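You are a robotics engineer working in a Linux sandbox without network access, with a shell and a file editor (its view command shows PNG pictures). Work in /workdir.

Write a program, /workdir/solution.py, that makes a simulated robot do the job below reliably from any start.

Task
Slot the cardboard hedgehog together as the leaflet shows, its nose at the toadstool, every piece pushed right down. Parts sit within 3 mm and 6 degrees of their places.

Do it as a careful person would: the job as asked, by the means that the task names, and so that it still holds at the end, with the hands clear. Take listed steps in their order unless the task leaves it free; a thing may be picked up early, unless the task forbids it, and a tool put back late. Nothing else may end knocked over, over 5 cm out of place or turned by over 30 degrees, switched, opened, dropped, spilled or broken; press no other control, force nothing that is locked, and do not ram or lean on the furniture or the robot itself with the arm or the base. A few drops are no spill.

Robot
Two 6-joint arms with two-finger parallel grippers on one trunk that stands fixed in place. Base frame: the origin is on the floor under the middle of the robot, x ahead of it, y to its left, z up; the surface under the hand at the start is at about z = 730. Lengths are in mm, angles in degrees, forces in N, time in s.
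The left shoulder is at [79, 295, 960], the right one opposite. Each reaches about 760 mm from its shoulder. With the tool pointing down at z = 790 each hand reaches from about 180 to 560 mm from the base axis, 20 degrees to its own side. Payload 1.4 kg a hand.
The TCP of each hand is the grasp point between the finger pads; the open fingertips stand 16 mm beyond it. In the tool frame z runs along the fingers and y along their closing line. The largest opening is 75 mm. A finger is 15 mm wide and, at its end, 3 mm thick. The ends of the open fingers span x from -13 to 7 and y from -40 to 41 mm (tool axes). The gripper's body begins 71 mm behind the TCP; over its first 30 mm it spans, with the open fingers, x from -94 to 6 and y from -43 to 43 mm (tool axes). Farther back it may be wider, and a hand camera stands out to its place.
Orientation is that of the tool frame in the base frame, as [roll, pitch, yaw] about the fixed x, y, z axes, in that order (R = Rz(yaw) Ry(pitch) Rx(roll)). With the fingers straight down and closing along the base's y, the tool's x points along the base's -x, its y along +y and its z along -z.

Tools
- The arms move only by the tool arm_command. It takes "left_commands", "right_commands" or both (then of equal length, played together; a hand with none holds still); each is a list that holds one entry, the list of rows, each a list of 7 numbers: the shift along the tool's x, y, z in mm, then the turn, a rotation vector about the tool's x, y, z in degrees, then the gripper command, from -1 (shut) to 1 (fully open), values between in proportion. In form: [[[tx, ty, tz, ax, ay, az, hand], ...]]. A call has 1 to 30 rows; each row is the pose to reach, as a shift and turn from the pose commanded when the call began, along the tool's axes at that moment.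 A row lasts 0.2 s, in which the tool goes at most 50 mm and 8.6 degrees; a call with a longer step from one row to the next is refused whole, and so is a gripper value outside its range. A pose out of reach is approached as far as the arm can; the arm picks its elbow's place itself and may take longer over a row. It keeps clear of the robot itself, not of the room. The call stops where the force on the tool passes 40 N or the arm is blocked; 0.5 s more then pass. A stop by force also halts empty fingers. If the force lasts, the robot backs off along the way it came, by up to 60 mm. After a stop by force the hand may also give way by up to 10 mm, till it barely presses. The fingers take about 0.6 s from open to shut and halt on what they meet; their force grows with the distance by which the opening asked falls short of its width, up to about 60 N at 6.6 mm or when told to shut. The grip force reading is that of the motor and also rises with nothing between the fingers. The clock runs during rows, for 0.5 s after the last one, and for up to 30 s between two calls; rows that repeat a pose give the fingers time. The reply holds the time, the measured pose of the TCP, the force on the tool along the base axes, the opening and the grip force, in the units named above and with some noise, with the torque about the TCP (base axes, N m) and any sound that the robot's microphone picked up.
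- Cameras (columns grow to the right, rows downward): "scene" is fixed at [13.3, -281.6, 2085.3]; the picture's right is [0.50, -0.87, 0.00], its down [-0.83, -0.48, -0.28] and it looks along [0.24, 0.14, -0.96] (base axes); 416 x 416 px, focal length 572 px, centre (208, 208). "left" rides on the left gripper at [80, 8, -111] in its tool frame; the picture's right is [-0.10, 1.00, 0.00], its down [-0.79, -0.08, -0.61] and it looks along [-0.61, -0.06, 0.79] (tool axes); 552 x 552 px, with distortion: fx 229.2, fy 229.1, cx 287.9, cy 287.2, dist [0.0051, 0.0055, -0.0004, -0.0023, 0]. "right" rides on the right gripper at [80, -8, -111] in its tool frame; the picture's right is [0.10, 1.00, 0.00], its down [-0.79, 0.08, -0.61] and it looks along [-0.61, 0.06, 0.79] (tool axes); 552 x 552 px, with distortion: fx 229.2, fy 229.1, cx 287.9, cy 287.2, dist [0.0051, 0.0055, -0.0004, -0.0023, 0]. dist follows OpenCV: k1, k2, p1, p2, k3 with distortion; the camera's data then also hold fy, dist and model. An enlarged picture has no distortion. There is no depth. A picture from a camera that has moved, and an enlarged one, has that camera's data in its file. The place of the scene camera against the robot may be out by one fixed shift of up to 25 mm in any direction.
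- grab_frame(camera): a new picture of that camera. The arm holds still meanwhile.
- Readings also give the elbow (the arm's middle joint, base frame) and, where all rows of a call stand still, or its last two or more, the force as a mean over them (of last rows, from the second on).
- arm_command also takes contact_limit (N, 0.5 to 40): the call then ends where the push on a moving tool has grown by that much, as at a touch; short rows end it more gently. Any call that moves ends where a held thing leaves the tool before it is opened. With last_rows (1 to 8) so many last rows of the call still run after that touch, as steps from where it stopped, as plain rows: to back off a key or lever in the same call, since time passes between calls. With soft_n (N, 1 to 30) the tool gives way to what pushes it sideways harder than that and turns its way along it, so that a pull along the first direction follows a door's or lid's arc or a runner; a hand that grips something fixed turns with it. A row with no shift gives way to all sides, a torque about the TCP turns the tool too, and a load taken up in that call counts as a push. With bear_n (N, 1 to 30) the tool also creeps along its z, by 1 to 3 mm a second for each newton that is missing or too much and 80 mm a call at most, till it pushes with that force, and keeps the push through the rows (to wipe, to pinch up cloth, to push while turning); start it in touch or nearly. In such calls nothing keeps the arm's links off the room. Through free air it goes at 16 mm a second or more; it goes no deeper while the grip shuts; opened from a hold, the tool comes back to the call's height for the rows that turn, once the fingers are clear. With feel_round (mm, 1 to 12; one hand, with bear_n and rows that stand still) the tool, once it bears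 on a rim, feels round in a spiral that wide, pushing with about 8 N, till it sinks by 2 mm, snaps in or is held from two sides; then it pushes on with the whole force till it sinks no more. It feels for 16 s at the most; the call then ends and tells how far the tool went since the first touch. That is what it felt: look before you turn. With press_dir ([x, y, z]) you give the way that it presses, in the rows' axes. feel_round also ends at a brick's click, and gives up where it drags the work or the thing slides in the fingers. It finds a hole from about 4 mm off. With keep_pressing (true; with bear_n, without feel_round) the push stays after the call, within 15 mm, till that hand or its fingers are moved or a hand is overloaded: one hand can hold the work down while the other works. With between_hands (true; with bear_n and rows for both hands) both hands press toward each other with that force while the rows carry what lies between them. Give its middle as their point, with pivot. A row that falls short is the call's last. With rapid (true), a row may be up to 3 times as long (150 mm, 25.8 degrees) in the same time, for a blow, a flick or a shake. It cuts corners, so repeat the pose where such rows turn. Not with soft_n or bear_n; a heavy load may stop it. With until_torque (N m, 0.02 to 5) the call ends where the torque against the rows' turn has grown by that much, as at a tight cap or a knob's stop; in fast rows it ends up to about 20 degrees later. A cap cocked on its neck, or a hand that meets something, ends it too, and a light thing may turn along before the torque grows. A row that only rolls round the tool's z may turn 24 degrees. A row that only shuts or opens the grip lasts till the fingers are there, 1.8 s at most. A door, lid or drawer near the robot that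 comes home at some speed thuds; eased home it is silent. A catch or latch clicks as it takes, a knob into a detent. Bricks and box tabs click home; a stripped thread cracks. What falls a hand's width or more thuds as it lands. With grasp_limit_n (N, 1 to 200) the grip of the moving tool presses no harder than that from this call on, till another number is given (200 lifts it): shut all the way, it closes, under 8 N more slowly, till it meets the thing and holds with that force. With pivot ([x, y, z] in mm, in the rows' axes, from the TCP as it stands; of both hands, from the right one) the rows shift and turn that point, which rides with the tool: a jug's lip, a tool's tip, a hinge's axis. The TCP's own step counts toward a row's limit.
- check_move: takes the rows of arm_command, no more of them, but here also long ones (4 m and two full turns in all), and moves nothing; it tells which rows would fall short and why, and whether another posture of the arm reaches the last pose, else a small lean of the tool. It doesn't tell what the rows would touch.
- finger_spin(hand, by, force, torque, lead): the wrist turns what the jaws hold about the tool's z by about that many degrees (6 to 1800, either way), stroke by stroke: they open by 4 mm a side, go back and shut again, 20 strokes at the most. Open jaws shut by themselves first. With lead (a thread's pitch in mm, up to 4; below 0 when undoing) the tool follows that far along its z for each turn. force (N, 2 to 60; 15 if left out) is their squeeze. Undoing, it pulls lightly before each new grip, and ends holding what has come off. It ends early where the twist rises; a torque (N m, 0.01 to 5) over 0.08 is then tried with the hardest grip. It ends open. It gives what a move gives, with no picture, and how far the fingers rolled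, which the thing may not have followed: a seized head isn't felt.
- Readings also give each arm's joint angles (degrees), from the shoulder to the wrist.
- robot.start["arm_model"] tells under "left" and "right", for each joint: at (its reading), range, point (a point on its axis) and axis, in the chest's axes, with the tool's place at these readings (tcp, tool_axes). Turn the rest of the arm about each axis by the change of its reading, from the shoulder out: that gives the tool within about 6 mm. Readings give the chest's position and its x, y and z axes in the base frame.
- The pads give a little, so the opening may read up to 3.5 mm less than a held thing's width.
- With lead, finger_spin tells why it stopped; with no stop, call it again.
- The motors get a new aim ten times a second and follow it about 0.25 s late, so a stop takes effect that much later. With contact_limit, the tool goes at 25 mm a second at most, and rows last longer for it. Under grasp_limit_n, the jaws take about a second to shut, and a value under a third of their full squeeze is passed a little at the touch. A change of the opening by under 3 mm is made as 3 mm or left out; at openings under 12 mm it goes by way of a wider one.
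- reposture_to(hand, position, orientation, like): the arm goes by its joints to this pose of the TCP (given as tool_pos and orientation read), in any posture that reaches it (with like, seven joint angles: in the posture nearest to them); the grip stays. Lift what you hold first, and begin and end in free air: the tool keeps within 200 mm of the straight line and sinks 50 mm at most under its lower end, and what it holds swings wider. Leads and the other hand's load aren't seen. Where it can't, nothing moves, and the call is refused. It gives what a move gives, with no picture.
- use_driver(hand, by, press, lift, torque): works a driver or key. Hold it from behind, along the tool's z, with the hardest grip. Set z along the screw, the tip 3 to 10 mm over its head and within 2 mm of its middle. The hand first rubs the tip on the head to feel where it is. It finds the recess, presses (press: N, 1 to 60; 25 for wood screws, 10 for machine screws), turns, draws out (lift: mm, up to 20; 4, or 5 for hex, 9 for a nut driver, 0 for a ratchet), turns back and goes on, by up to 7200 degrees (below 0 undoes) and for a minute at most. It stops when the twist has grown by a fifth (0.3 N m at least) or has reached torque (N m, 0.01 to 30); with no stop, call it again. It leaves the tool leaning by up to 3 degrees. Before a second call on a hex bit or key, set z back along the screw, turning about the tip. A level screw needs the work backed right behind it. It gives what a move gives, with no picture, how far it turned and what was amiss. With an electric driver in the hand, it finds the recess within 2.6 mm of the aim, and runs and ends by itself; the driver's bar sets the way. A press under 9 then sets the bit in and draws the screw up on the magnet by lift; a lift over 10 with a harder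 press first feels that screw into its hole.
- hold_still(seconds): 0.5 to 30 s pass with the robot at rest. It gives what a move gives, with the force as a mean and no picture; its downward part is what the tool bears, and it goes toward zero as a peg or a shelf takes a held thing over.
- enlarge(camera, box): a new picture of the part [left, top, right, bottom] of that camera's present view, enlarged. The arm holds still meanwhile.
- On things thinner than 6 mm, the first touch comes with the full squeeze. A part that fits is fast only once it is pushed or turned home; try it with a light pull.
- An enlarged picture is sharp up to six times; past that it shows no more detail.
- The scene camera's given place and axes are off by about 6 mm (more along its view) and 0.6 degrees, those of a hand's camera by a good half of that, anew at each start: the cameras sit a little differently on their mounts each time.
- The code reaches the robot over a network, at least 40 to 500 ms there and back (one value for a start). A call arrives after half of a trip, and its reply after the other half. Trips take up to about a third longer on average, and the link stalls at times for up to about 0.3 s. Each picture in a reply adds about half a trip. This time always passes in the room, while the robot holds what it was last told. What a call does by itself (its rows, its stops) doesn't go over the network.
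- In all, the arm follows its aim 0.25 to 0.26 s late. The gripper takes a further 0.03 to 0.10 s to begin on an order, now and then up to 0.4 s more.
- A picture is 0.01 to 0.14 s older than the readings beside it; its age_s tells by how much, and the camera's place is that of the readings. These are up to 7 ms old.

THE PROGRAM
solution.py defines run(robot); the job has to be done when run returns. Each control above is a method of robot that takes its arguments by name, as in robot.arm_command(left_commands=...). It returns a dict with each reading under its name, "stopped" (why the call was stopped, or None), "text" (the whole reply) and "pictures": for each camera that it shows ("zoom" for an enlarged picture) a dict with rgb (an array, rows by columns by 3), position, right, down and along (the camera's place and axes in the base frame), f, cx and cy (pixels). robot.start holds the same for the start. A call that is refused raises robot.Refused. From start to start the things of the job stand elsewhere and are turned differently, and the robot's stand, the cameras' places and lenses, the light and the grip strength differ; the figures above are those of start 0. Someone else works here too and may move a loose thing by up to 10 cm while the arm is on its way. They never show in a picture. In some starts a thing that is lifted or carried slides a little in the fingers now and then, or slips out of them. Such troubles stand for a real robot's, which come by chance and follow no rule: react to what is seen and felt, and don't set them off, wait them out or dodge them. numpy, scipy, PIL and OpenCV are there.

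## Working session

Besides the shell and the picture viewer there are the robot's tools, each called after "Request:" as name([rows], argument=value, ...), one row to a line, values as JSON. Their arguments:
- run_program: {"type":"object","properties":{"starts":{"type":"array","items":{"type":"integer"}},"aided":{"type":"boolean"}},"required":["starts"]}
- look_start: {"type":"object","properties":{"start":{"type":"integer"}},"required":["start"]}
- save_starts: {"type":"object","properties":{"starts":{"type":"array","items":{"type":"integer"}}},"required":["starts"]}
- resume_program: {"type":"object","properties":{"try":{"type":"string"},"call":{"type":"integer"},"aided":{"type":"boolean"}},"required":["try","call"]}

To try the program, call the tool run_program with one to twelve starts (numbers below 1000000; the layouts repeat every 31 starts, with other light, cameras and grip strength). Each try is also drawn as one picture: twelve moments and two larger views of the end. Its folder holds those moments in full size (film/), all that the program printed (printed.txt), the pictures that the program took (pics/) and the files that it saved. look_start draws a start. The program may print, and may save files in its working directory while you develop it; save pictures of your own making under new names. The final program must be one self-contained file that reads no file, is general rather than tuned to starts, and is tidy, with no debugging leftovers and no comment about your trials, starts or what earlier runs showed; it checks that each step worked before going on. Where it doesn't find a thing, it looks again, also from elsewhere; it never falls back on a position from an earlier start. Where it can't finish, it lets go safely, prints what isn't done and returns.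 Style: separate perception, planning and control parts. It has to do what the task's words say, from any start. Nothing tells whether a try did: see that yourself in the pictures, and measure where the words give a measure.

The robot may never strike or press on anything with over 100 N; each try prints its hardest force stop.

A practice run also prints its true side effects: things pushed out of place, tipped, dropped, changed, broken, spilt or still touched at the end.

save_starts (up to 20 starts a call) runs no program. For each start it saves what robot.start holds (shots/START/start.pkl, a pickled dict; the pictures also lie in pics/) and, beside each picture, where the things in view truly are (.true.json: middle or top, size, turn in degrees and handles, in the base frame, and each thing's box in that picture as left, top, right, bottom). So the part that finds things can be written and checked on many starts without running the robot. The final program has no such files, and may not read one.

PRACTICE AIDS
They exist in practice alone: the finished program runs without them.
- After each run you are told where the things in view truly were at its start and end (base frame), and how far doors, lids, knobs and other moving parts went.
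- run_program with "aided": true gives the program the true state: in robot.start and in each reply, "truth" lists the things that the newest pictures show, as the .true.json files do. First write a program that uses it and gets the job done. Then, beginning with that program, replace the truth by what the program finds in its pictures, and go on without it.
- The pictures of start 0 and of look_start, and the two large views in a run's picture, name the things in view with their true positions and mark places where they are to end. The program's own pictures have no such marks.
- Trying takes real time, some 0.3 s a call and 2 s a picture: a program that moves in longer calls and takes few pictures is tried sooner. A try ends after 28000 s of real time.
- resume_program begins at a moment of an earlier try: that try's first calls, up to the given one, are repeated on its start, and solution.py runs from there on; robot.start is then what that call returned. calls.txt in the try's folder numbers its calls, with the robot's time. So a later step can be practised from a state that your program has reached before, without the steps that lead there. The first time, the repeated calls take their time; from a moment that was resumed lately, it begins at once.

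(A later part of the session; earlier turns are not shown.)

```bash
cd /workdir && cat dev/c6_build.py
```

```text
# ======================================================================================
# Control: the job
# ======================================================================================

AROUND_PLINTH = rectangle(-15, 0, 85, 140, 10)
LEAN = 8.0
AHEAD = (450, 0, 750)


class Builder:
    def __init__(self, robot):
        self.arms = [Arm(robot, side, pose(AHEAD)) for side in ("left", "right")]
        self.scene = Scene()

    def other(self, arm):
        return self.arms[arm is self.arms[0]]

    def hands(self):
        return [part for arm in self.arms for part in hand_parts(arm.hand, arm.opening)]

    def look(self, arm, focus=None):
        """Takes a picture, and corrects the arm's calibration and the plinth's place by it.
        Gives the picture, or None if it doesn't show where it was taken."""
        scene, view, doubt = self.scene, arm.picture(focus), min(arm.calibration.doubt(arm.joints), 30)
        guess = view.pose
        fix = locate_camera(view, doubt, scene.plinth, scene.plinth_spread, scene.on_mat() + self.hands())
        if not fix:
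            LOG(arm.side, 'look UNSOUND', round(doubt,1))
            keep(f'bad{len(OUT):03d}',view,(guess,doubt,scene.plinth,scene.plinth_spread,scene.on_mat() + self.hands()))
            return focus is not None and self.look(arm) or None
        LOG(arm.side, 'look', gap(guess, view.pose).round(1), 'doubt', round(doubt,1), round(np.linalg.norm(carry(guess,(0,-130,270))-carry(view.pose,(0,-130,270))),1), fix.rim_count, fix.grid_count, round(fix.rim_agreement,2), round(fix.grid_agreement,2), gap(np.eye(4), fix.plinth)[[0,1,5]].round(1))
        arm.calibration.learn(arm.joints, view.pose)
        scene.move_plinth(fix.plinth, fix.spread)
        return view

    def look_at_plinth(self, arm):
        return self.look(arm, carry(self.scene.plinth, AROUND_PLINTH))

    def go(self, arm, posture, width=None, piece=None):
        """Takes an arm to a posture, round the things and the other arm."""
        body = hand_points(max(arm.opening, width or 0))
        if piece:
            body = np.r_[body, carry(inverse(arm.hand) @ piece.pose, piece.shape.rim_points(5))]
        path = plan_route(arm, posture, body, self.scene.things(but=piece), self.other(arm))
        if path is None:
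            raise Trouble(f"the {arm.side} arm finds no free way")
        arm.travel(path, width)

    def park(self, arm):
        if np.abs(arm.joints - arm.parking).max() > 2:
            self.go(arm, arm.parking)

    def search_plinth(self, arm):
        """Looks from several places till the plinth is in a picture; gives that and the camera's pose from the plinth."""
        for x, y in ((20, 40), (20, -100), (20, 200), (-80, 40), (120, 40)):
            self.go(arm, plan_overview(arm, (x, y * arm.outward, 0), 64), 75)
            view = arm.picture()
            guess = view.pose
            fix = max((camera_by_plinth(view, guess, 30, pose(rotation=(0, 0, yaw))) for yaw in (0, 180)), key=lambda f: f.rim_count)
            LOG('search', arm.side, x, y, fix[3:], gap(guess, fix.camera).round(1), arm.joints.round())
            if fix.rim_count > 220 and fix.rim_agreement > 0.8:
                view.pose = inverse(fix.plinth) @ fix.camera
                return view, guess @ inverse(view.pose)
        raise Trouble("the plinth is nowhere to be seen")

    def find_bearings(self, arm):
        """Ties an arm's calibration to the kit. The first arm to do so also lays the kit frame on the mat's grid."""
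        scene = self.scene
        view, seen_at = self.search_plinth(arm)
        first = scene.plinth_spread is None
        if first:
            scene.move_plinth(pose((*-grid_crossing(view), 0)), np.array([1.5, 1.5, 0.5]))
        origin = level(seen_at) @ inverse(scene.plinth)
        for shifted in self.arms if first else [arm]:
            shifted.shift_frame(origin)
        arm.calibration.learn(arm.joints, scene.plinth @ view.pose)
        if not self.look(arm):
            raise Trouble("the mat's grid can't be made out")

    def gauge_fingers(self, arm):
        """Finds where the fingers truly are before the arm's camera, with the bright plinth behind them."""
        for x in (-60, -45, -75):
            self.go(arm, arm.posture(facing(self.scene.plinth[:3, 3] + (x, 30 * arm.outward, 130), 0, 10))[0], 75)
            self.look(arm)
            focus = carry(arm.hand, finger_edges(75)[0])
            shots = [(arm.picture(focus), arm.opening)]
            arm.grip(24)
            fingers, share = locate_fingers(shots + [(arm.picture(focus), arm.opening)], arm.fingers)
            LOG('fingers',gap(arm.fingers,fingers).round(2),share)
            if share > 0.6:
                arm.fingers = fingers
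                return
        raise Trouble(f"the {arm.side} fingers can't be made out")

    def overviews(self, arm, shift):
        """Pictures from above one half of the mat, each with what the hands hide in it."""
        sights = []
        for y, elevation in ((40, 78), (40, 48), (130, 64), (220, 64), (310, 64)):
            self.go(arm, plan_overview(arm, (-60, (y + shift) * arm.outward, 0), elevation - abs(shift) / 5), 75)
            sights.append((self.look(arm), self.hands()))
        self.park(arm)
        return [sight for sight in sights if sight[0]]

    def survey(self):
        """Finds the pieces that are still to be fitted; looks from further places while any is missing."""
        scene, sights = self.scene, []
        wanted, last_seen = scene.missing(), [(piece.name, piece.pose) for piece in scene.pieces]
        for shift in (0, 45, -30):
            for arm in self.arms:
                sights += self.overviews(arm, shift)
            built = [(PLINTH, scene.plinth)] + [(piece.shape, piece.pose) for piece in scene.pieces if piece.seated]
            found = recognise(wanted, sights, built, last_seen) if sights else []
            LOG('survey', len(sights), len(found), [(n, gap(np.eye(4), inverse(scene.plinth) @ p)[[0,1,5]].round().astype(int).tolist()) for n, p in found])
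            for k,(v,bl) in enumerate(sights): keep(f'ov_{len(OUT):03d}',v,(scene.plinth,bl))
            if len(found) == len(wanted):
                break
        scene.set_out(found)
        scene.surroundings = [(DECK[0], inverse(between(*(arm.calibration.kit for arm in self.arms), 0.5)) @ DECK[1])]

    def measure(self, piece, arms, spread, shifts=()):
        """Refines a piece's pose by close-ups, trying it also as shifted along its own axes.
        Gives the share of its outline that each picture showed."""
        corners = carry(piece.pose, piece.shape.rim_points(20))
        sights = [(arm.picture(corners), self.scene.things(but=piece) + self.hands()) for arm in arms]
        before = piece.pose
        fits = [locate_piece(piece.shape, sights, piece.pose @ pose(shift), spread) for shift in ((0, 0, 0), *shifts)]
        piece.pose, shares = max(fits, key=lambda fit: sum(fit[1]) + 0.12 * (fit is fits[0]))
        LOG('measure', piece.name, gap(np.eye(4), inverse(before) @ piece.pose).round(1), np.round(shares, 2), [(gap(np.eye(4), inverse(before) @ p)[:3].round(1).tolist(), np.round(s, 2).tolist()) for p, s in fits if np.abs(gap(p, piece.pose)[:3]).max() > 1])
        for k,(v,bl) in enumerate(sights): keep(f'{len(OUT):03d}_{piece.name}',v,(piece.name,piece.pose,before,spread,bl))
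        return shares

    def get_ready(self):
        for arm in self.arms:
            self.park(arm)
        for arm in self.arms:
            self.find_bearings(arm)
            self.park(arm)
        self.survey()
        for arm in self.arms:
            self.gauge_fingers(arm)
            self.park(arm)

    def plan(self, seats):
        name = seats[0].name
        pieces = [piece for piece in self.scene.pieces if piece.name == name and not piece.seated]
        if not pieces:
            raise Trouble(f"no {name} stands on the mat")
        plan = plan_step(pieces, seats, self.arms, self.scene)[0]
        if plan.arm is None:
            raise Trouble(f"there is no room to grip the {name}")
        LOG('=====', plan.piece.name, plan.arm.side, round(plan.score,1), carry(plan.grip,(0,0,16)).round(), plan.grip[:3,2].round(2))
        return plan

    def fill(self, seats):
        """Fills the first of the seats that are left in a step of the leaflet. After a mishap it starts afresh."""
        for tries_left in (3, 2, 1, 0):
            plan = self.plan(seats)
            detour = plan_detour(plan, self.arms, self.scene)
            fitting = Fitting(self, detour or plan)
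            try:
                if detour:
                    LOG('DETOUR', detour.arm.side, round(detour.score,1), detour.seat.pose[:3,3].round(), detour.grip[:3,2].round(2))
                    fitting.move_over()
                    fitting = Fitting(self, self.plan(seats))
                return fitting.run()
            except Trouble as trouble:
                LOG('MISHAP', trouble)
                fitting.abandon()
                if not tries_left:
                    raise
                print(f"Trying again, because {trouble}.")
            self.withdraw()
            self.scene.doubt_plinth(3.0)
            self.survey()

    def withdraw(self):
        """Parks both arms, the one further from the plinth first unless the other is in its way."""
        near, far = sorted(self.arms, key=lambda arm: np.linalg.norm(arm.hand[:3, 3]))
        with suppress(Trouble):
            self.park(far)
        self.park(near)
        self.park(far)


class Fitting:
    """The way of one piece from its holder to its seat: one arm carries it while the other watches."""

    def __init__(self, builder, plan):
        self.builder, self.scene = builder, builder.scene
        self.piece, self.seat, self.arm, self.grip = plan.piece, plan.seat, plan.arm, plan.grip
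        self.watcher = builder.other(plan.arm)
        self.home, self.engaged = plan.piece.pose, False

    @property
    def target(self):
        return self.scene.plinth @ self.seat.pose

    def offset(self):
        """Where the held piece is in its seat's frame, as the hand tells it."""
        self.piece.pose = self.arm.hand @ inverse(self.grip)
        return gap(np.eye(4), inverse(self.target) @ self.piece.pose)

    def sense(self):
        self.offset()
        self.builder.look(self.arm)
        LOG('  at', self.offset().round(1), self.arm.force)
        return self.offset()

    def steer(self, keys):
        """Takes the held piece through (pose, force) pairs in its seat's frame."""
        self.arm.trace([self.target @ place @ self.grip for place, _ in keys],
                       [self.target[:3, :3] @ force for _, force in keys], inverse(self.grip)[:3, 3])
        LOG('  steered', self.offset().round(1), self.arm.force)
        return self.offset()

    def post_watcher(self, sweep, elsewhere=False):
        """Stands the idle arm where it sees the piece go in and keeps clear of the working arm's postures 'sweep'."""
        watcher, shape, things = self.watcher, self.piece.shape, self.scene.things(but=self.piece)
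        hover = raised(self.target, self.seat.depth + 16)
        subjects = [(shape, hover, things + hand_parts(hover @ self.grip, CARD)), (shape, self.target, things)]
        posts = plan_posts(watcher, subjects, self.scene.things(), self.arm, sweep)
        for posture in [post for post in posts if not elsewhere or np.abs(post - watcher.joints).max() > 15][:6]:
            path = plan_route(watcher, posture, hand_points(watcher.opening), self.scene.things(), self.arm)
            if path is not None:
                watcher.travel(path, width=OPEN_TO_LEAVE)
                LOG('post', watcher.side, watcher.hand[:3,3].round(), watcher.hand[:3,2].round(2), watcher.joints.round())
                self.builder.look(watcher)
                return True
        return False

    def take(self):
        """Picks the piece up from where it stands."""
        builder, arm, piece = self.builder, self.arm, self.piece
        builder.go(arm, arm.posture(raised(piece.pose, 45) @ self.grip)[0], OPEN_TO_TAKE)
        builder.look(arm)
        spread = [1.2, 1, 0.3, 1, 0.3, min(1.2, 60 / piece.shape.high[0])]
        if builder.measure(piece, [arm], spread, [(0, 2, 0), (0, -2, 0)])[0] < 0.25:
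            raise Trouble(f"the {piece.name} isn't seen where it stood")
        self.engaged = True
        arm.move(raised(piece.pose, 8) @ self.grip, pace=10)
        builder.look(arm)
        arm.move(piece.pose @ self.grip, pace=4)
        arm.pinch()
        if not arm.holds_card:
            raise Trouble(f"the fingers missed the {piece.name}")
        builder.look(arm)
        LOG('took', gap(self.grip, inverse(piece.pose) @ arm.hand).round(1), arm.opening, arm.force)
        self.grip = held_flat(inverse(piece.pose) @ arm.hand)
        arm.move(raised(arm.hand, 35), pace=5)

    def bring(self):
        """Carries the piece to just above its seat."""
        self.offset()
        self.builder.go(self.arm, self.arm.posture(raised(self.target, self.seat.depth + 16) @ self.grip)[0], piece=self.piece)
        self.offset()

    def check_grip(self):
        """Measures how the piece sits in the fingers, and where the plinth is; tells whether that worked."""
        if not self.arm.holds_card:
            raise Trouble(f"the {self.piece.name} has slipped out of the fingers")
        self.scene.doubt_plinth(1.0)
        self.builder.look_at_plinth(self.watcher)
        for slide in (2, 6):
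            self.sense()
            shares = self.builder.measure(self.piece, [self.watcher, self.arm], [slide, 0.5, slide, 0.3, slide, 0.3])
            if shares[0] > 0.35 and shares[1] > 0.2:
                self.grip = inverse(self.piece.pose) @ self.arm.hand
                return True
        self.offset()
        return False

    def enter_tabs(self, shove):
        """Tabs have no lead-in across the card. So the piece leans, dips one edge into the slot, slides that
        edge on to the slot's wall, where it drops in, and only then stands up."""
        depth, body, things = self.seat.depth, hand_points(CARD), self.scene.things(but=self.piece)

        def leaning(way, y, z, lean=LEAN):
            return pose((0, y, z), (-way * lean, 0, 0))

        def room(way):
            hand = self.target @ leaning(way, 0, depth - 4) @ self.grip
            ease = self.arm.posture(hand)[1]
            return clearance(carry(hand, body), things) + min(ease, 10) + ease / 100

        way = max((1, -1), key=room)
        self.line_up(leaning(way, -1.5 * way, depth + 4))
        self.glide(leaning(way, -1.5 * way, depth + 0.5))
        at = self.steer([(leaning(way, way * (3.5 * k - 1.5), depth - 1.5 * k), (0, way * shove * k, -push))
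                         for k in (0, 0.35, 0.7, 1, 1) for push in (0.5, 0.5, 2, 2)])
        return self.steer([(leaning(way, way * (1 - k), at[2] * (1 - k), LEAN * max(1 - 1.5 * k, 0)), (wag, way * shove * (1 - k), -2))
                           for k, wag in zip(np.linspace(0.1, 1, 10), 0.6 * np.sin(np.arange(10) * np.pi / 3))])

    def glide(self, place):
        """Moves the held piece freely to a pose in its seat's frame."""
        self.arm.move(self.target @ place @ self.grip, pace=3)
        LOG('  glided', place[:3,3].round(1), self.offset().round(1), self.arm.force)
        return self.offset()

    def line_up(self, place):
        """Brings the held piece to a pose in its seat's frame, as closely as the arm allows."""
        for _ in range(5):
            for _ in range(3):
                if np.abs(self.glide(place)[:2] - place[:2, 3]).max() < 0.7:
                    break
            if np.abs(self.sense()[:2] - place[:2, 3]).max() < 1.1:
                break

    def enter_slots(self):
        """Crossing slots have flared mouths, which guide the piece on its way straight down."""
        depth = self.seat.depth
        self.line_up(pose((0, 0, depth + 4)))
        for height in np.linspace(depth - 3, 2, round(depth / 6)):
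            at = self.glide(pose((0, 0, height)))
            if at[2] > height + 3:
                at = self.steer([(pose((2.5 * np.cos(a), 2.5 * np.sin(a), at[2] - 1)), (0, 0, -1)) for a in np.radians(np.arange(0, 721, 60))]
                                + [(pose((0, 0, at[2] - 2)), (0, 0, -1))])
                if at[2] > height + 3:
                    break
        return at

    def push_home(self, at):
        """Pushes the piece down where it has entered; tells whether it sits right down.
        A seat beyond the legs gets no push, which would tip the hedgehog over them."""
        if self.seat.pose[2, 3] > PLINTH_TOP and not LEG_SLOTS[1] < self.seat.pose[1, 3] < LEG_SLOTS[0]:
            return self.sense()[2] < 4.5
        self.steer([(pose((*at[:2], at[2] * k)), (0, 0, -1.5)) for k in (0.5, 0)] + [(pose((*at[:2], 0)), (0, 0, -3.5))] * 2)
        self.scene.doubt_plinth(2.0)
        at = self.sense()
        self.steer([(pose(at[:3]), (0, 0, -push)) for push in (2, 0.5)])
        return -4.5 < at[2] < 2 and np.abs(at[:2]).max() < 3.5

    def insert(self):
        """Gets the held piece down into its seat, lifting it and measuring afresh where that fails."""
        depth = self.seat.depth
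        for attempt in range(5):
            if not self.check_grip():
                LOG('REPOST')
                self.post_watcher(self.arm.posture(np.array([self.piece.pose, self.target]) @ self.grip)[0], elsewhere=True)
                continue
            at = self.enter_tabs(0.9 + 0.3 * attempt) if self.seat.pose[2, 3] < PLINTH_TOP else self.enter_slots()
            if at[2] < depth / 2 and self.push_home(at):
                return
            LOG('RETRY')
            self.scene.doubt_plinth(3.0)
            self.lift_clear()
        raise Trouble(f"the {self.piece.name} won't go in")

    def lift_clear(self):
        lift = self.seat.depth + 14 - self.offset()[2]
        if lift > 2:
            self.arm.move(raised(self.arm.hand, lift), pace=4)
            self.offset()

    def let_go(self):
        things = self.scene.things(but=self.piece)
        width = max((OPEN_TO_LEAVE, 16, 20), key=lambda w: min((w - CARD) / 2, clearance(carry(self.arm.hand, hand_points(w)), things)))
        self.arm.grip(width)
        self.arm.move(raised(self.arm.hand, 45), pace=7)
        self.engaged = False

    def sits_right(self):
        """Looks whether the piece, now free, is right down in its seat."""
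        self.piece.pose = self.target
        self.scene.doubt_plinth(1.0)
        self.builder.look_at_plinth(self.watcher)
        self.builder.look(self.arm)
        self.piece.pose = self.target
        shares = self.builder.measure(self.piece, [self.watcher, self.arm], [0.7, 0.5, 2, 0.7, 1, 0.5], [(0, 0, 6)])
        off = gap(self.target, self.piece.pose)
        LOG('SITS', self.piece.name, off.round(1), np.round(shares, 2))
        return max(shares) > 0.25 and off[2] < 3 and np.abs(off[3:]).max() < 6

    def run(self):
        arm, piece = self.arm, self.piece
        stations = [piece.pose, raised(piece.pose, 60), raised(self.target, self.seat.depth + 40), self.target]
        stations = arm.posture(np.array(stations) @ self.grip)[0]
        posted = self.post_watcher(joint_path([arm.joints, stations[1], *stations], 8))
        if not posted:
            self.builder.park(self.watcher)
        for _ in range(3):
            self.take()
            self.bring()
            posted = posted or self.post_watcher(joint_path([arm.joints, stations[-1]], 8))
            if not posted:
                raise Trouble("there is no place to watch from")
            try:
                self.insert()
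            except Trouble:
                if arm.holds_card:
                    raise
            self.let_go()
            if self.sits_right():
                piece.pose, piece.seated = self.target, True
                return
        raise Trouble(f"the {piece.name} doesn't sit right")

    def set_down(self):
        """Stands the held piece in the holder that is its seat for now."""
        self.bring()
        for attempt in range(4):
            self.lift_clear()
            self.sense()
            if self.enter_tabs(1.5 + 0.5 * attempt)[2] < HOLDER_HEIGHT / 2:
                break
        self.let_go()
        self.piece.pose = self.target

    def move_over(self):
        """Takes the piece from its holder to another."""
        self.builder.park(self.watcher)
        self.take()
        self.set_down()

    def abandon(self):
        """Frees the hand after a mishap; a piece that it holds goes back into its holder."""
        if self.arm.holds_card:
            self.lift_clear()
            self.builder.park(self.watcher)
            self.seat = self.scene.holder_seat(self.piece.name, self.home)
            self.set_down()
        elif self.engaged:
            with suppress(Trouble):
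                self.let_go()
        self.piece.pose = self.home


def held_flat(grip):
    """The grip with the piece lying flat between the pads."""
    across = grip[:3, 1] * np.sign(grip[1, 1])
    return pose(grip[:3, 3] * (1, 0, 1), turn(np.degrees(np.cross(across, (0, 1, 0)))) @ grip[:3, :3])
```

```bash
cd /workdir && ls runs/033_start301; awk '/===== flank/{c++} c>=1' runs/033_start301/printed.txt | head -150 | cut -c1-220
```

```text
calls.txt
ck_0.pkl
ck_1.pkl
ck_10.pkl
ck_11.pkl
ck_12.pkl
ck_13.pkl
ck_14.pkl
ck_15.pkl
ck_2.pkl
ck_3.pkl
ck_4.pkl
ck_5.pkl
ck_6.pkl
ck_7.pkl
ck_8.pkl
ck_9.pkl
film
film.png
log.txt
out.pkl
pics
printed.txt
solution.py
```

```bash
cd /workdir && grep -n "=====\|MISHAP\|RETRY\|REPOST\|DETOUR" runs/033_start301/log.txt | head -50;  awk '/===== flank/{c++} c>=1' runs/033_start301/log.txt | grep -v "look\|steered" | head -120 | cut -c1-220
```

```text
45:===== leg arch left 21.9 [-1.  0. 42.] [-0.26  0.   -0.97]
91:===== leg arch right 22.4 [-2.  0. 43.] [-0.17  0.   -0.98]
137:===== flank right 8.3 [-47.   0.  30.] [ 0.26 -0.   -0.97]
180:RETRY
206:RETRY
232:RETRY
260:RETRY
285:RETRY
287:MISHAP the flank won't go in
330:===== flank right 22.1 [-1.  0. 21.] [ 0.17  0.   -0.98]
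376:===== flank right 22.3 [-1.  0. 21.] [ 0.17  0.   -0.98]
421:===== brown rib right 16.7 [ 9. -0. 56.] [-0.34  0.   -0.94]
470:===== brown rib right 22.0 [-6.  0. 45.] [-0.17  0.   -0.98]
518:===== red rib left 14.7 [13. -0. 45.] [-0.26  0.   -0.97]
566:===== red rib right 22.2 [-1.  0. 47.] [-0.17  0.   -0.98]
616:===== orange rib left 21.2 [-0.  0. 39.] [-0.5   0.   -0.87]
665:===== orange rib right 22.3 [-1.  0. 40.] [-0.17  0.   -0.98]
707:===== yellow rib left 21.3 [-8.  0. 35.] [-0.34  0.   -0.94]
752:===== yellow rib right 21.9 [-6.  0. 33.] [-0.17  0.   -0.98]
798:===== nose right 20.8 [-6.  0. 22.] [-0.71  0.   -0.71]
837:===== ears left 18.8 [15. -0. 33.] [-0.26  0.   -0.97]
883:===== toadstool left 4.5 [ 1. -0. 38.] [ 0.34 -0.   -0.94]
884:DETOUR left 22.2 [ 25. 265.   0.] [-0.17  0.   -0.98]
913:===== toadstool left 20.7 [-4.  0. 38.] [-0.5   0.   -0.87]
959:===== apple right 15.7 [-0.  0. 43.] [-0.26  0.   -0.97]
===== flank right 8.3 [-47.   0.  30.] [ 0.26 -0.   -0.97]
     J l 19 [ -4.9  -0.2 104.9  60.1  90.    0. ] [-0.3 -0.1 -0.1  0.2  0.1  0.2] [ 0.  1. -1.]
     J r 24 [ 65.6  46.2  74.7  70.6  94.9 -25.2] [ 0.2 -0.   0.5 -0.2  0.1 -0.1] [ 1.  1. -0.]
measure flank [ 0.3 -2.6  0.3 -3.1  0.3 -0.4] [0.33] [([-0.0, 1.9, 0.0], [0.3])]
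     J r 5 [ 64.5  49.7  76.5  66.2  91.6 -26.7] [-0.2  0.7 -0.4  0.3  0.  -0.3] [ 0. -0.  1.]
     J r 4 [ 64.5  51.1  76.2  65.3  91.7 -26.8] [-0.2  0.3 -0.1  0.1 -0.1 -0.3] [1. 0. 0.]
     J r 8 [ 64.3  51.4  76.   65.3  91.6 -27.3] [-0.   0.1  0.2  0.1 -0.   0.2] [-0. -1.  0.]
took [-0.7  1.7 -0.8 -0.1  0.2  0.2] 4.3 [-0.3, -1.0, 0.0]
     J r 9 [ 64.3  48.9  72.9  71.3  91.7 -27.4] [-0.1 -0.7  0.3  0.1 -0.2 -0.2] [ 0.  1. -1.]
     J r 30 [36.9 26.8 71.8 78.6 82.3 49.4] [-0.2 -0.1  0.1  0.  -0.2  0.1] [3. 2. 1.]
     J r 26 [ 16.8  27.6  97.1  48.4  74.6 105.8] [-0.1  0.2 -0.   0.  -0.1  0. ] [0. 0. 0.]
     J l 19 [ 65.5   1.7 101.8  41.9 123.7  39.3] [ 0.4 -0.1 -0.1 -0.1  0.2  0.1] [ 0. -0. -0.]
post left [-125.   47.  256.] [ 0.66 -0.17 -0.73] [ 65.   2. 102.  42. 124.  39.]
  at [ 0.4  0.5 42.7 -0.6 -0.1  0.2] [0.1, 0.4, 0.5]
measure flank [ 9.  -0.3 -0.1 -0.2 -0.2  0. ] [0.47 0.73] []
     J r 7 [ 15.6  28.6  98.8  46.8  74.7 104.5] [-0.1  0.6 -0.3  0.1  0.1 -0.1] [ 0. -0.  1.]
  glided [ 0.  0. 28.] [-0.3  1.2 29.2 -0.2 -0.1  0.1] [0.5, -0.1, 0.9]
     J r 2 [ 15.5  28.9  98.4  47.3  74.7 104.6] [-0.   0.4 -0.4 -0.1  0.2  0.2] [-0. -0.  0.]
  glided [ 0.  0. 28.] [-1.   1.9 27.8  0.3  0.1  0. ] [-0.3, -0.2, 0.1]
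     J r 2 [ 15.6  28.9  98.5  46.7  74.7 104.7] [ 0.1  0.5 -0.4  0.1  0.2  0.2] [-0. -1. -0.]
  glided [ 0.  0. 28.] [ 0.3 -0.2 28.4 -0.2 -0.1  0. ] [-0.3, -0.8, -0.3]
  at [-0.1 -0.4 28.4 -0.2 -0.1  0. ] [-0.3, -0.8, -0.3]
     J r 4 [ 15.7  29.6  99.2  45.6  74.7 104.6] [ 0.1  0.4 -0.2 -0.1  0.1  0.3] [ 0. -1.  0.]
  glided [ 0.  0. 21.] [ 0.   0.8 21.1  0.   0.1  0.2] [0.3, -1.0, 0.3]
     J r 4 [ 15.7  30.3  99.4  44.6  74.7 104.7] [-0.   0.3  0.2 -0.4 -0.   0.3] [ 1. -1.  1.]
  glided [ 0.   0.  14.7] [ 0.6  0.2 15.5  0.1  0.1  0.1] [1.0, -0.9, 0.8]
     J r 4 [ 15.6  30.6 100.   43.5  74.3 104.9] [-0.2  0.5  0.4 -0.7  0.4  0. ] [1. 0. 2.]
  glided [0.  0.  8.3] [ 1.7 -1.  12.3  0.  -0.4 -0.1] [0.6, 0.4, 2.1]
     J r 15 [ 15.6  30.5  99.9  43.7  74.8 104.7] [-0.2  0.4  0.6 -0.4  0.9 -0.1] [ 1. -0.  2.]
     J r 5 [ 15.4  30.7 100.3  43.   74.1 104.3] [-0.1  2.5  1.6 -0.9  3.4  0.2] [ 0. -0.  9.]
  at [ 2.1 -0.7 13.3 -0.2 -1.   0.2] [0.5, -0.5, 9.2]
     J r 3 [ 15.7  30.8  99.5  44.1  74.8 104.8] [ 0.4  0.5  0.2 -0.2  1.1  0.3] [-1. -1.  2.]
RETRY
     J r 7 [ 15.8  29.   97.   48.7  74.9 105. ] [ 0.  -0.3 -0.1 -0.1  0.2 -0.1] [ 1.  1. -1.]
  at [ 0.5  0.1 32.2  0.5  0.3 -0.1] [0.6, 0.6, -0.9]
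measure flank [ 0.   0.   0.1 -0.   0.  -0. ] [0.49 0.7 ] []
     J r 3 [ 15.7  29.   98.1  47.   74.9 104.8] [-0.3 -0.1  0.3 -0.3 -0.2 -0.4] [-0.  0.  1.]
  glided [ 0.  0. 28.] [ 0.3 -1.1 28.5 -0.2  0.1 -0.1] [-0.1, 0.2, 0.6]
     J r 2 [ 15.7  29.1  98.3  46.9  74.8 104.7] [-0.3 -0.1  0.1 -0.2 -0.2 -0.3] [1. 0. 1.]
  glided [ 0.  0. 28.] [-0.2  0.2 27.2  0.   0.1  0. ] [0.9, 0.2, 0.8]
  at [ 0.2  0.5 27.3  0.   0.2  0. ] [0.9, 0.2, 0.8]
     J r 4 [ 15.4  29.6  99.1  45.4  74.6 104.5] [-0.2  0.3  0.1 -0.  -0.  -0.2] [-0. -0. -0.]
  glided [ 0.  0. 21.] [-0.3 -0.6 21.6 -0.2 -0.2 -0. ] [-0.5, -0.1, -0.1]
     J r 4 [ 15.4  30.4  99.6  44.3  74.7 104.4] [ 0.3  0.2  0.2 -0.2  0.1  0.2] [ 1. -0.  1.]
  glided [ 0.   0.  14.7] [-1.3 -0.4 14.1  0.   0.1  0. ] [0.9, -0.1, 0.9]
     J r 3 [ 15.4  30.6  99.8  43.8  74.6 104.5] [ 0.3  0.5  0.6 -0.9  0.1  0.3] [-1. -1.  2.]
  glided [0.  0.  8.3] [-0.5 -0.3 11.9  0.  -0.   0. ] [-0.6, -0.7, 2.5]
     J r 15 [ 15.7  30.6  99.9  43.7  74.8 104.5] [-0.2  0.4  0.8 -0.5  0.8 -0. ] [1. 1. 2.]
     J r 5 [ 15.6  30.8 100.2  43.1  74.2 104.6] [-0.1  2.4  1.7 -1.   3.2  0.2] [-1. -0.  8.]
  at [ 1.9 -1.  13.3 -0.2 -0.9 -0.1] [-0.7, -0.4, 8.5]
     J r 3 [ 15.8  30.6  99.8  43.7  74.6 104.8] [ 0.4  0.8 -0.2  0.4  1.1  0.2] [-1. -1.  1.]
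RETRY
     J r 7 [ 15.9  28.9  97.3  48.4  74.8 105. ] [ 0.1 -0.5  0.2 -0.2  0.1 -0. ] [ 1.  0. -1.]
  at [ 1.5  0.4 32.   0.3  0.1 -0.1] [0.8, 0.2, -1.2]
measure flank [ 0.   0.1 -0.1  0.2 -0.  -0. ] [0.47 0.7 ] []
     J r 3 [ 15.8  28.8  98.5  46.9  75.2 104.8] [-0.3 -0.1  0.1 -0.3 -0.2 -0.3] [0. 0. 0.]
  glided [ 0.  0. 28.] [-0.2  0.8 27.4 -0.1  0.3  0. ] [0.4, 0.5, 0.1]
     J r 2 [ 15.7  28.9  98.6  46.6  74.7 104.7] [-0.2  0.2 -0.2 -0.  -0.1 -0.3] [-1. -0.  0.]
  glided [ 0.  0. 28.] [ 0.5  0.5 27.5  0.  -0.2 -0. ] [-1.3, -0.1, 0.0]
  at [ 0.6  0.3 27.9  0.  -0.1  0. ] [-1.3, -0.1, 0.0]
     J r 4 [ 15.5  29.7  99.1  45.5  74.7 104.7] [-0.1  0.1  0.2 -0.3  0.1 -0.2] [-0.  0.  0.]
  glided [ 0.  0. 21.] [-0.5 -0.4 20.8  0.1 -0.  -0.1] [-0.5, 0.5, 0.2]
     J r 4 [ 15.5  29.9 100.2  43.9  74.7 104.6] [ 0.2  0.4 -0.1  0.1  0.2 -0. ] [-1.  0.  0.]
  glided [ 0.   0.  14.7] [-0.4 -0.2 15.1 -0.2 -0.1 -0. ] [-0.6, 0.3, 0.2]
     J r 4 [ 15.6  30.3 100.3  43.3  74.7 104.7] [ 0.3  0.7  0.2 -0.5  0.2  0.1] [-0. -0.  3.]
  glided [0.  0.  8.3] [-0.1 -0.6 12.1 -0.2 -0.1 -0. ] [-0.3, -0.2, 3.1]
     J r 15 [ 15.7  30.5 100.   43.6  74.9 104.6] [-0.2  0.4  0.7 -0.3  0.9 -0.1] [ 0. -0.  3.]
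     J r 5 [ 15.7  30.5 100.6  42.6  74.3 104.7] [-0.1  2.6  1.3 -0.5  3.2  0.2] [ 0. -0.  9.]
  at [ 2.7 -0.7 13.2 -0.3 -1.   0.1] [0.2, -0.5, 9.4]
     J r 3 [ 16.3  30.5 100.   43.5  74.9 105.2] [ 0.1  0.8 -0.3  0.3  0.9  0. ] [-2. -0.  2.]
RETRY
     J r 7 [ 16.2  28.7  97.7  48.2  74.8 105.4] [ 0.2 -0.3 -0.3  0.1  0.3 -0. ] [-0. -0. -1.]
  at [ 3.8  2.8 32.   0.6  0.2 -0. ] [-0.2, -0.5, -0.9]
measure flank [ 0.  0. -0.  0.  0. -0.] [0.49 0.75] []
     J r 4 [ 15.8  28.9  98.1  47.1  74.9 104.6] [-0.4  0.2  0.4 -0.6  0.  -0.2] [ 0. -0.  0.]
  glided [ 0.  0. 28.] [ 1.3  0.6 28.8  0.   0.1  0.3] [0.0, -0.2, 0.2]
     J r 2 [ 15.8  28.8  98.4  46.7  74.8 105. ] [-0.4 -0.   0.2 -0.4 -0.2 -0.3] [ 0. -0.  0.]
  glided [ 0.  0. 28.] [ 1.3  0.2 28.2  0.   0.  -0.1] [0.2, -0.4, 0.3]
     J r 2 [ 15.8  28.9  98.9  46.2  74.8 104.9] [-0.5  0.  -0.2  0.2 -0.2 -0.5] [ 1.  1. -1.]
  glided [ 0.  0. 28.] [ 1.   0.7 26.2 -0.1  0.  -0. ] [1.0, 0.6, -0.7]
  at [ 0.8  0.5 26.6 -0.1  0.  -0.1] [1.0, 0.6, -0.7]
     J r 3 [ 15.6  29.3  99.2  45.3  74.8 104.8] [-0.3  0.5  0.  -0.1 -0.3 -0.5] [ 0. -0.  0.]
  glided [ 0.  0. 21.] [-0.2 -1.  22.7 -0.3  0.  -0.1] [0.3, -0.1, 0.5]
     J r 4 [ 15.6  30.2  99.6  44.4  74.6 104.6] [-0.3  0.2  0.4 -0.4 -0.1 -0.3] [-0. -0.  1.]
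  glided [ 0.   0.  14.7] [ 0.5 -0.1 15.6  0.1 -0.1  0.1] [-0.1, -0.4, 1.0]
     J r 4 [ 15.5  30.4 100.2  43.3  74.5 104.4] [-0.1  0.6  0.4 -0.8  0.4  0. ] [ 1. -0.  3.]
  glided [0.  0.  8.3] [-0.  -0.1 12.2 -0.1 -0.3  0.1] [0.6, -0.2, 3.0]
     J r 15 [ 15.5  30.3 100.4  43.2  74.7 104.2] [-0.1  0.5  0.4 -0.1  1.1  0.2] [-2. -0.  2.]
     J r 5 [ 15.3  30.3 101.2  42.1  74.2 104.3] [ 0.2  2.8  1.1 -0.4  3.6  0.3] [-1.  0.  9.]
  at [ 0.7 -0.7 13.1 -0.5 -1.   0. ] [-0.7, 0.5, 8.8]
     J r 3 [ 15.4  30.3 100.3  43.7  74.9 104.5] [ 0.4  1.  -0.3 -0.1  0.9  0.3] [-2. -1.  1.]
RETRY
     J r 7 [ 15.1  28.6  98.   48.2  74.9 104.4] [ 0.3 -0.4 -0.2 -0.   0.3  0.1] [-0. -0. -0.]
  at [-3.5  1.8 31.   0.6  0.3 -0.2] [-0.2, -0.3, -0.1]
measure flank [-0.1  0.   0.   0.   0.   0. ] [0.49 0.75] []
     J r 3 [ 15.5  28.6  98.4  46.8  75.  104.9] [ 0.2  0.5  0.1 -0.3 -0.2 -0.1] [-0.  0. -0.]
  glided [ 0.  0. 28.] [-0.2 -1.1 29.7 -0.3  0.1 -0.2] [-0.1, 0.2, -0.4]
     J r 2 [ 15.3  29.1  98.3  47.   74.6 104.2] [ 0.2  0.1  0.2 -0.6  0.1  0.2] [-1. -1.  0.]
  glided [ 0.  0. 28.] [-0.6  1.3 27.3  0.3 -0.1  0.3] [-1.0, -0.7, 0.3]
     J r 2 [ 15.6  29.1  98.4  46.4  75.1 104.8] [ 0.1 -0.3  0.1 -0.  -0.1  0. ] [ 1. -1. -1.]
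  glided [ 0.  0. 28.] [ 0.  -1.1 26.1 -0.2  0.3 -0.1] [1.3, -0.6, -1.1]
  at [-1.3 -1.7 25.9 -0.1  0.3 -0.2] [1.3, -0.6, -1.1]
     J r 2 [ 15.6  29.1  98.   47.2  74.7 104.5] [ 0.2 -0.5  0.6 -0.5 -0.1 -0. ] [1. 0. 0.]
  glided [ 0.  0. 28.] [-0.1  0.6 27.9  0.4 -0.   0.1] [0.8, 0.3, 0.0]
  at [ 0.   0.7 28.1  0.3  0.   0.1] [0.8, 0.3, 0.0]
     J r 4 [ 15.7  29.5  98.6  45.6  74.6 104.6] [ 0.2  0.1  0.9 -0.7  0.1  0.2] [-1. -1.  1.]
  glided [ 0.  0. 21.] [ 1.1 -2.  23.9 -0.3 -0.2  0.1] [-0.8, -1.3, 1.0]
     J r 5 [ 15.6  29.5  99.1  44.7  73.8 104.7] [ 0.1  0.8  1.2 -1.1  1.1  0.2] [ 1. -0.  4.]
     J r 3 [ 15.6  29.5  99.   44.7  73.8 104.7] [ 0.1  0.7  1.3 -1.1  1.1  0.2] [1. 1. 4.]
  glided [ 0.   0.  14.7] [ 4.  -2.7 24.7 -0.5 -1.1  0.1] [0.8, 0.9, 4.1]
     J r 15 [ 15.8  29.5  98.7  45.5  75.  104.5] [-0.3  0.2  1.2 -0.2  0.9  0. ] [-0.  0.  2.]
RETRY
     J r 5 [ 15.9  28.6  97.4  48.1  75.1 104.5] [-0.3 -0.5  0.2 -0.1  0.2 -0.1] [ 1. -0. -0.]
MISHAP the flank won't go in
     J r 3 [ 15.9  28.2  97.1  48.8  75.1 104.6] [-0.2 -0.2  0.1 -0.   0.3 -0.1] [-0. -0. -1.]
     J l 19 [ -4.7  -0.2 104.7  60.   90.2   0. ] [-0.4 -0.1  0.4  0.2 -0.4 -0.1] [-0.  0.  0.]
     J r 30 [47.2 29.5 68.6 81.2 87.8 23.5] [ 0.1  0.1 -0.1  0.1  0.1 -0.1] [4. 5. 2.]
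     J r 26 [ 65.9  49.5  73.1  68.7  94.6 -24.7] [-0.1 -0.1  0.6 -0.3 -0.1  0.1] [-0. -3. -0.]
  at [-0.   2.2 25.4  0.7  0.1 -0.3] [-0.3, -2.8, -0.5]
     J r 5 [ 63.1  54.2  67.1  73.3  88.  -29.8] [-0.2  0.2  0.   0.2 -0.1 -0.3] [-1. -2. -0.]
```

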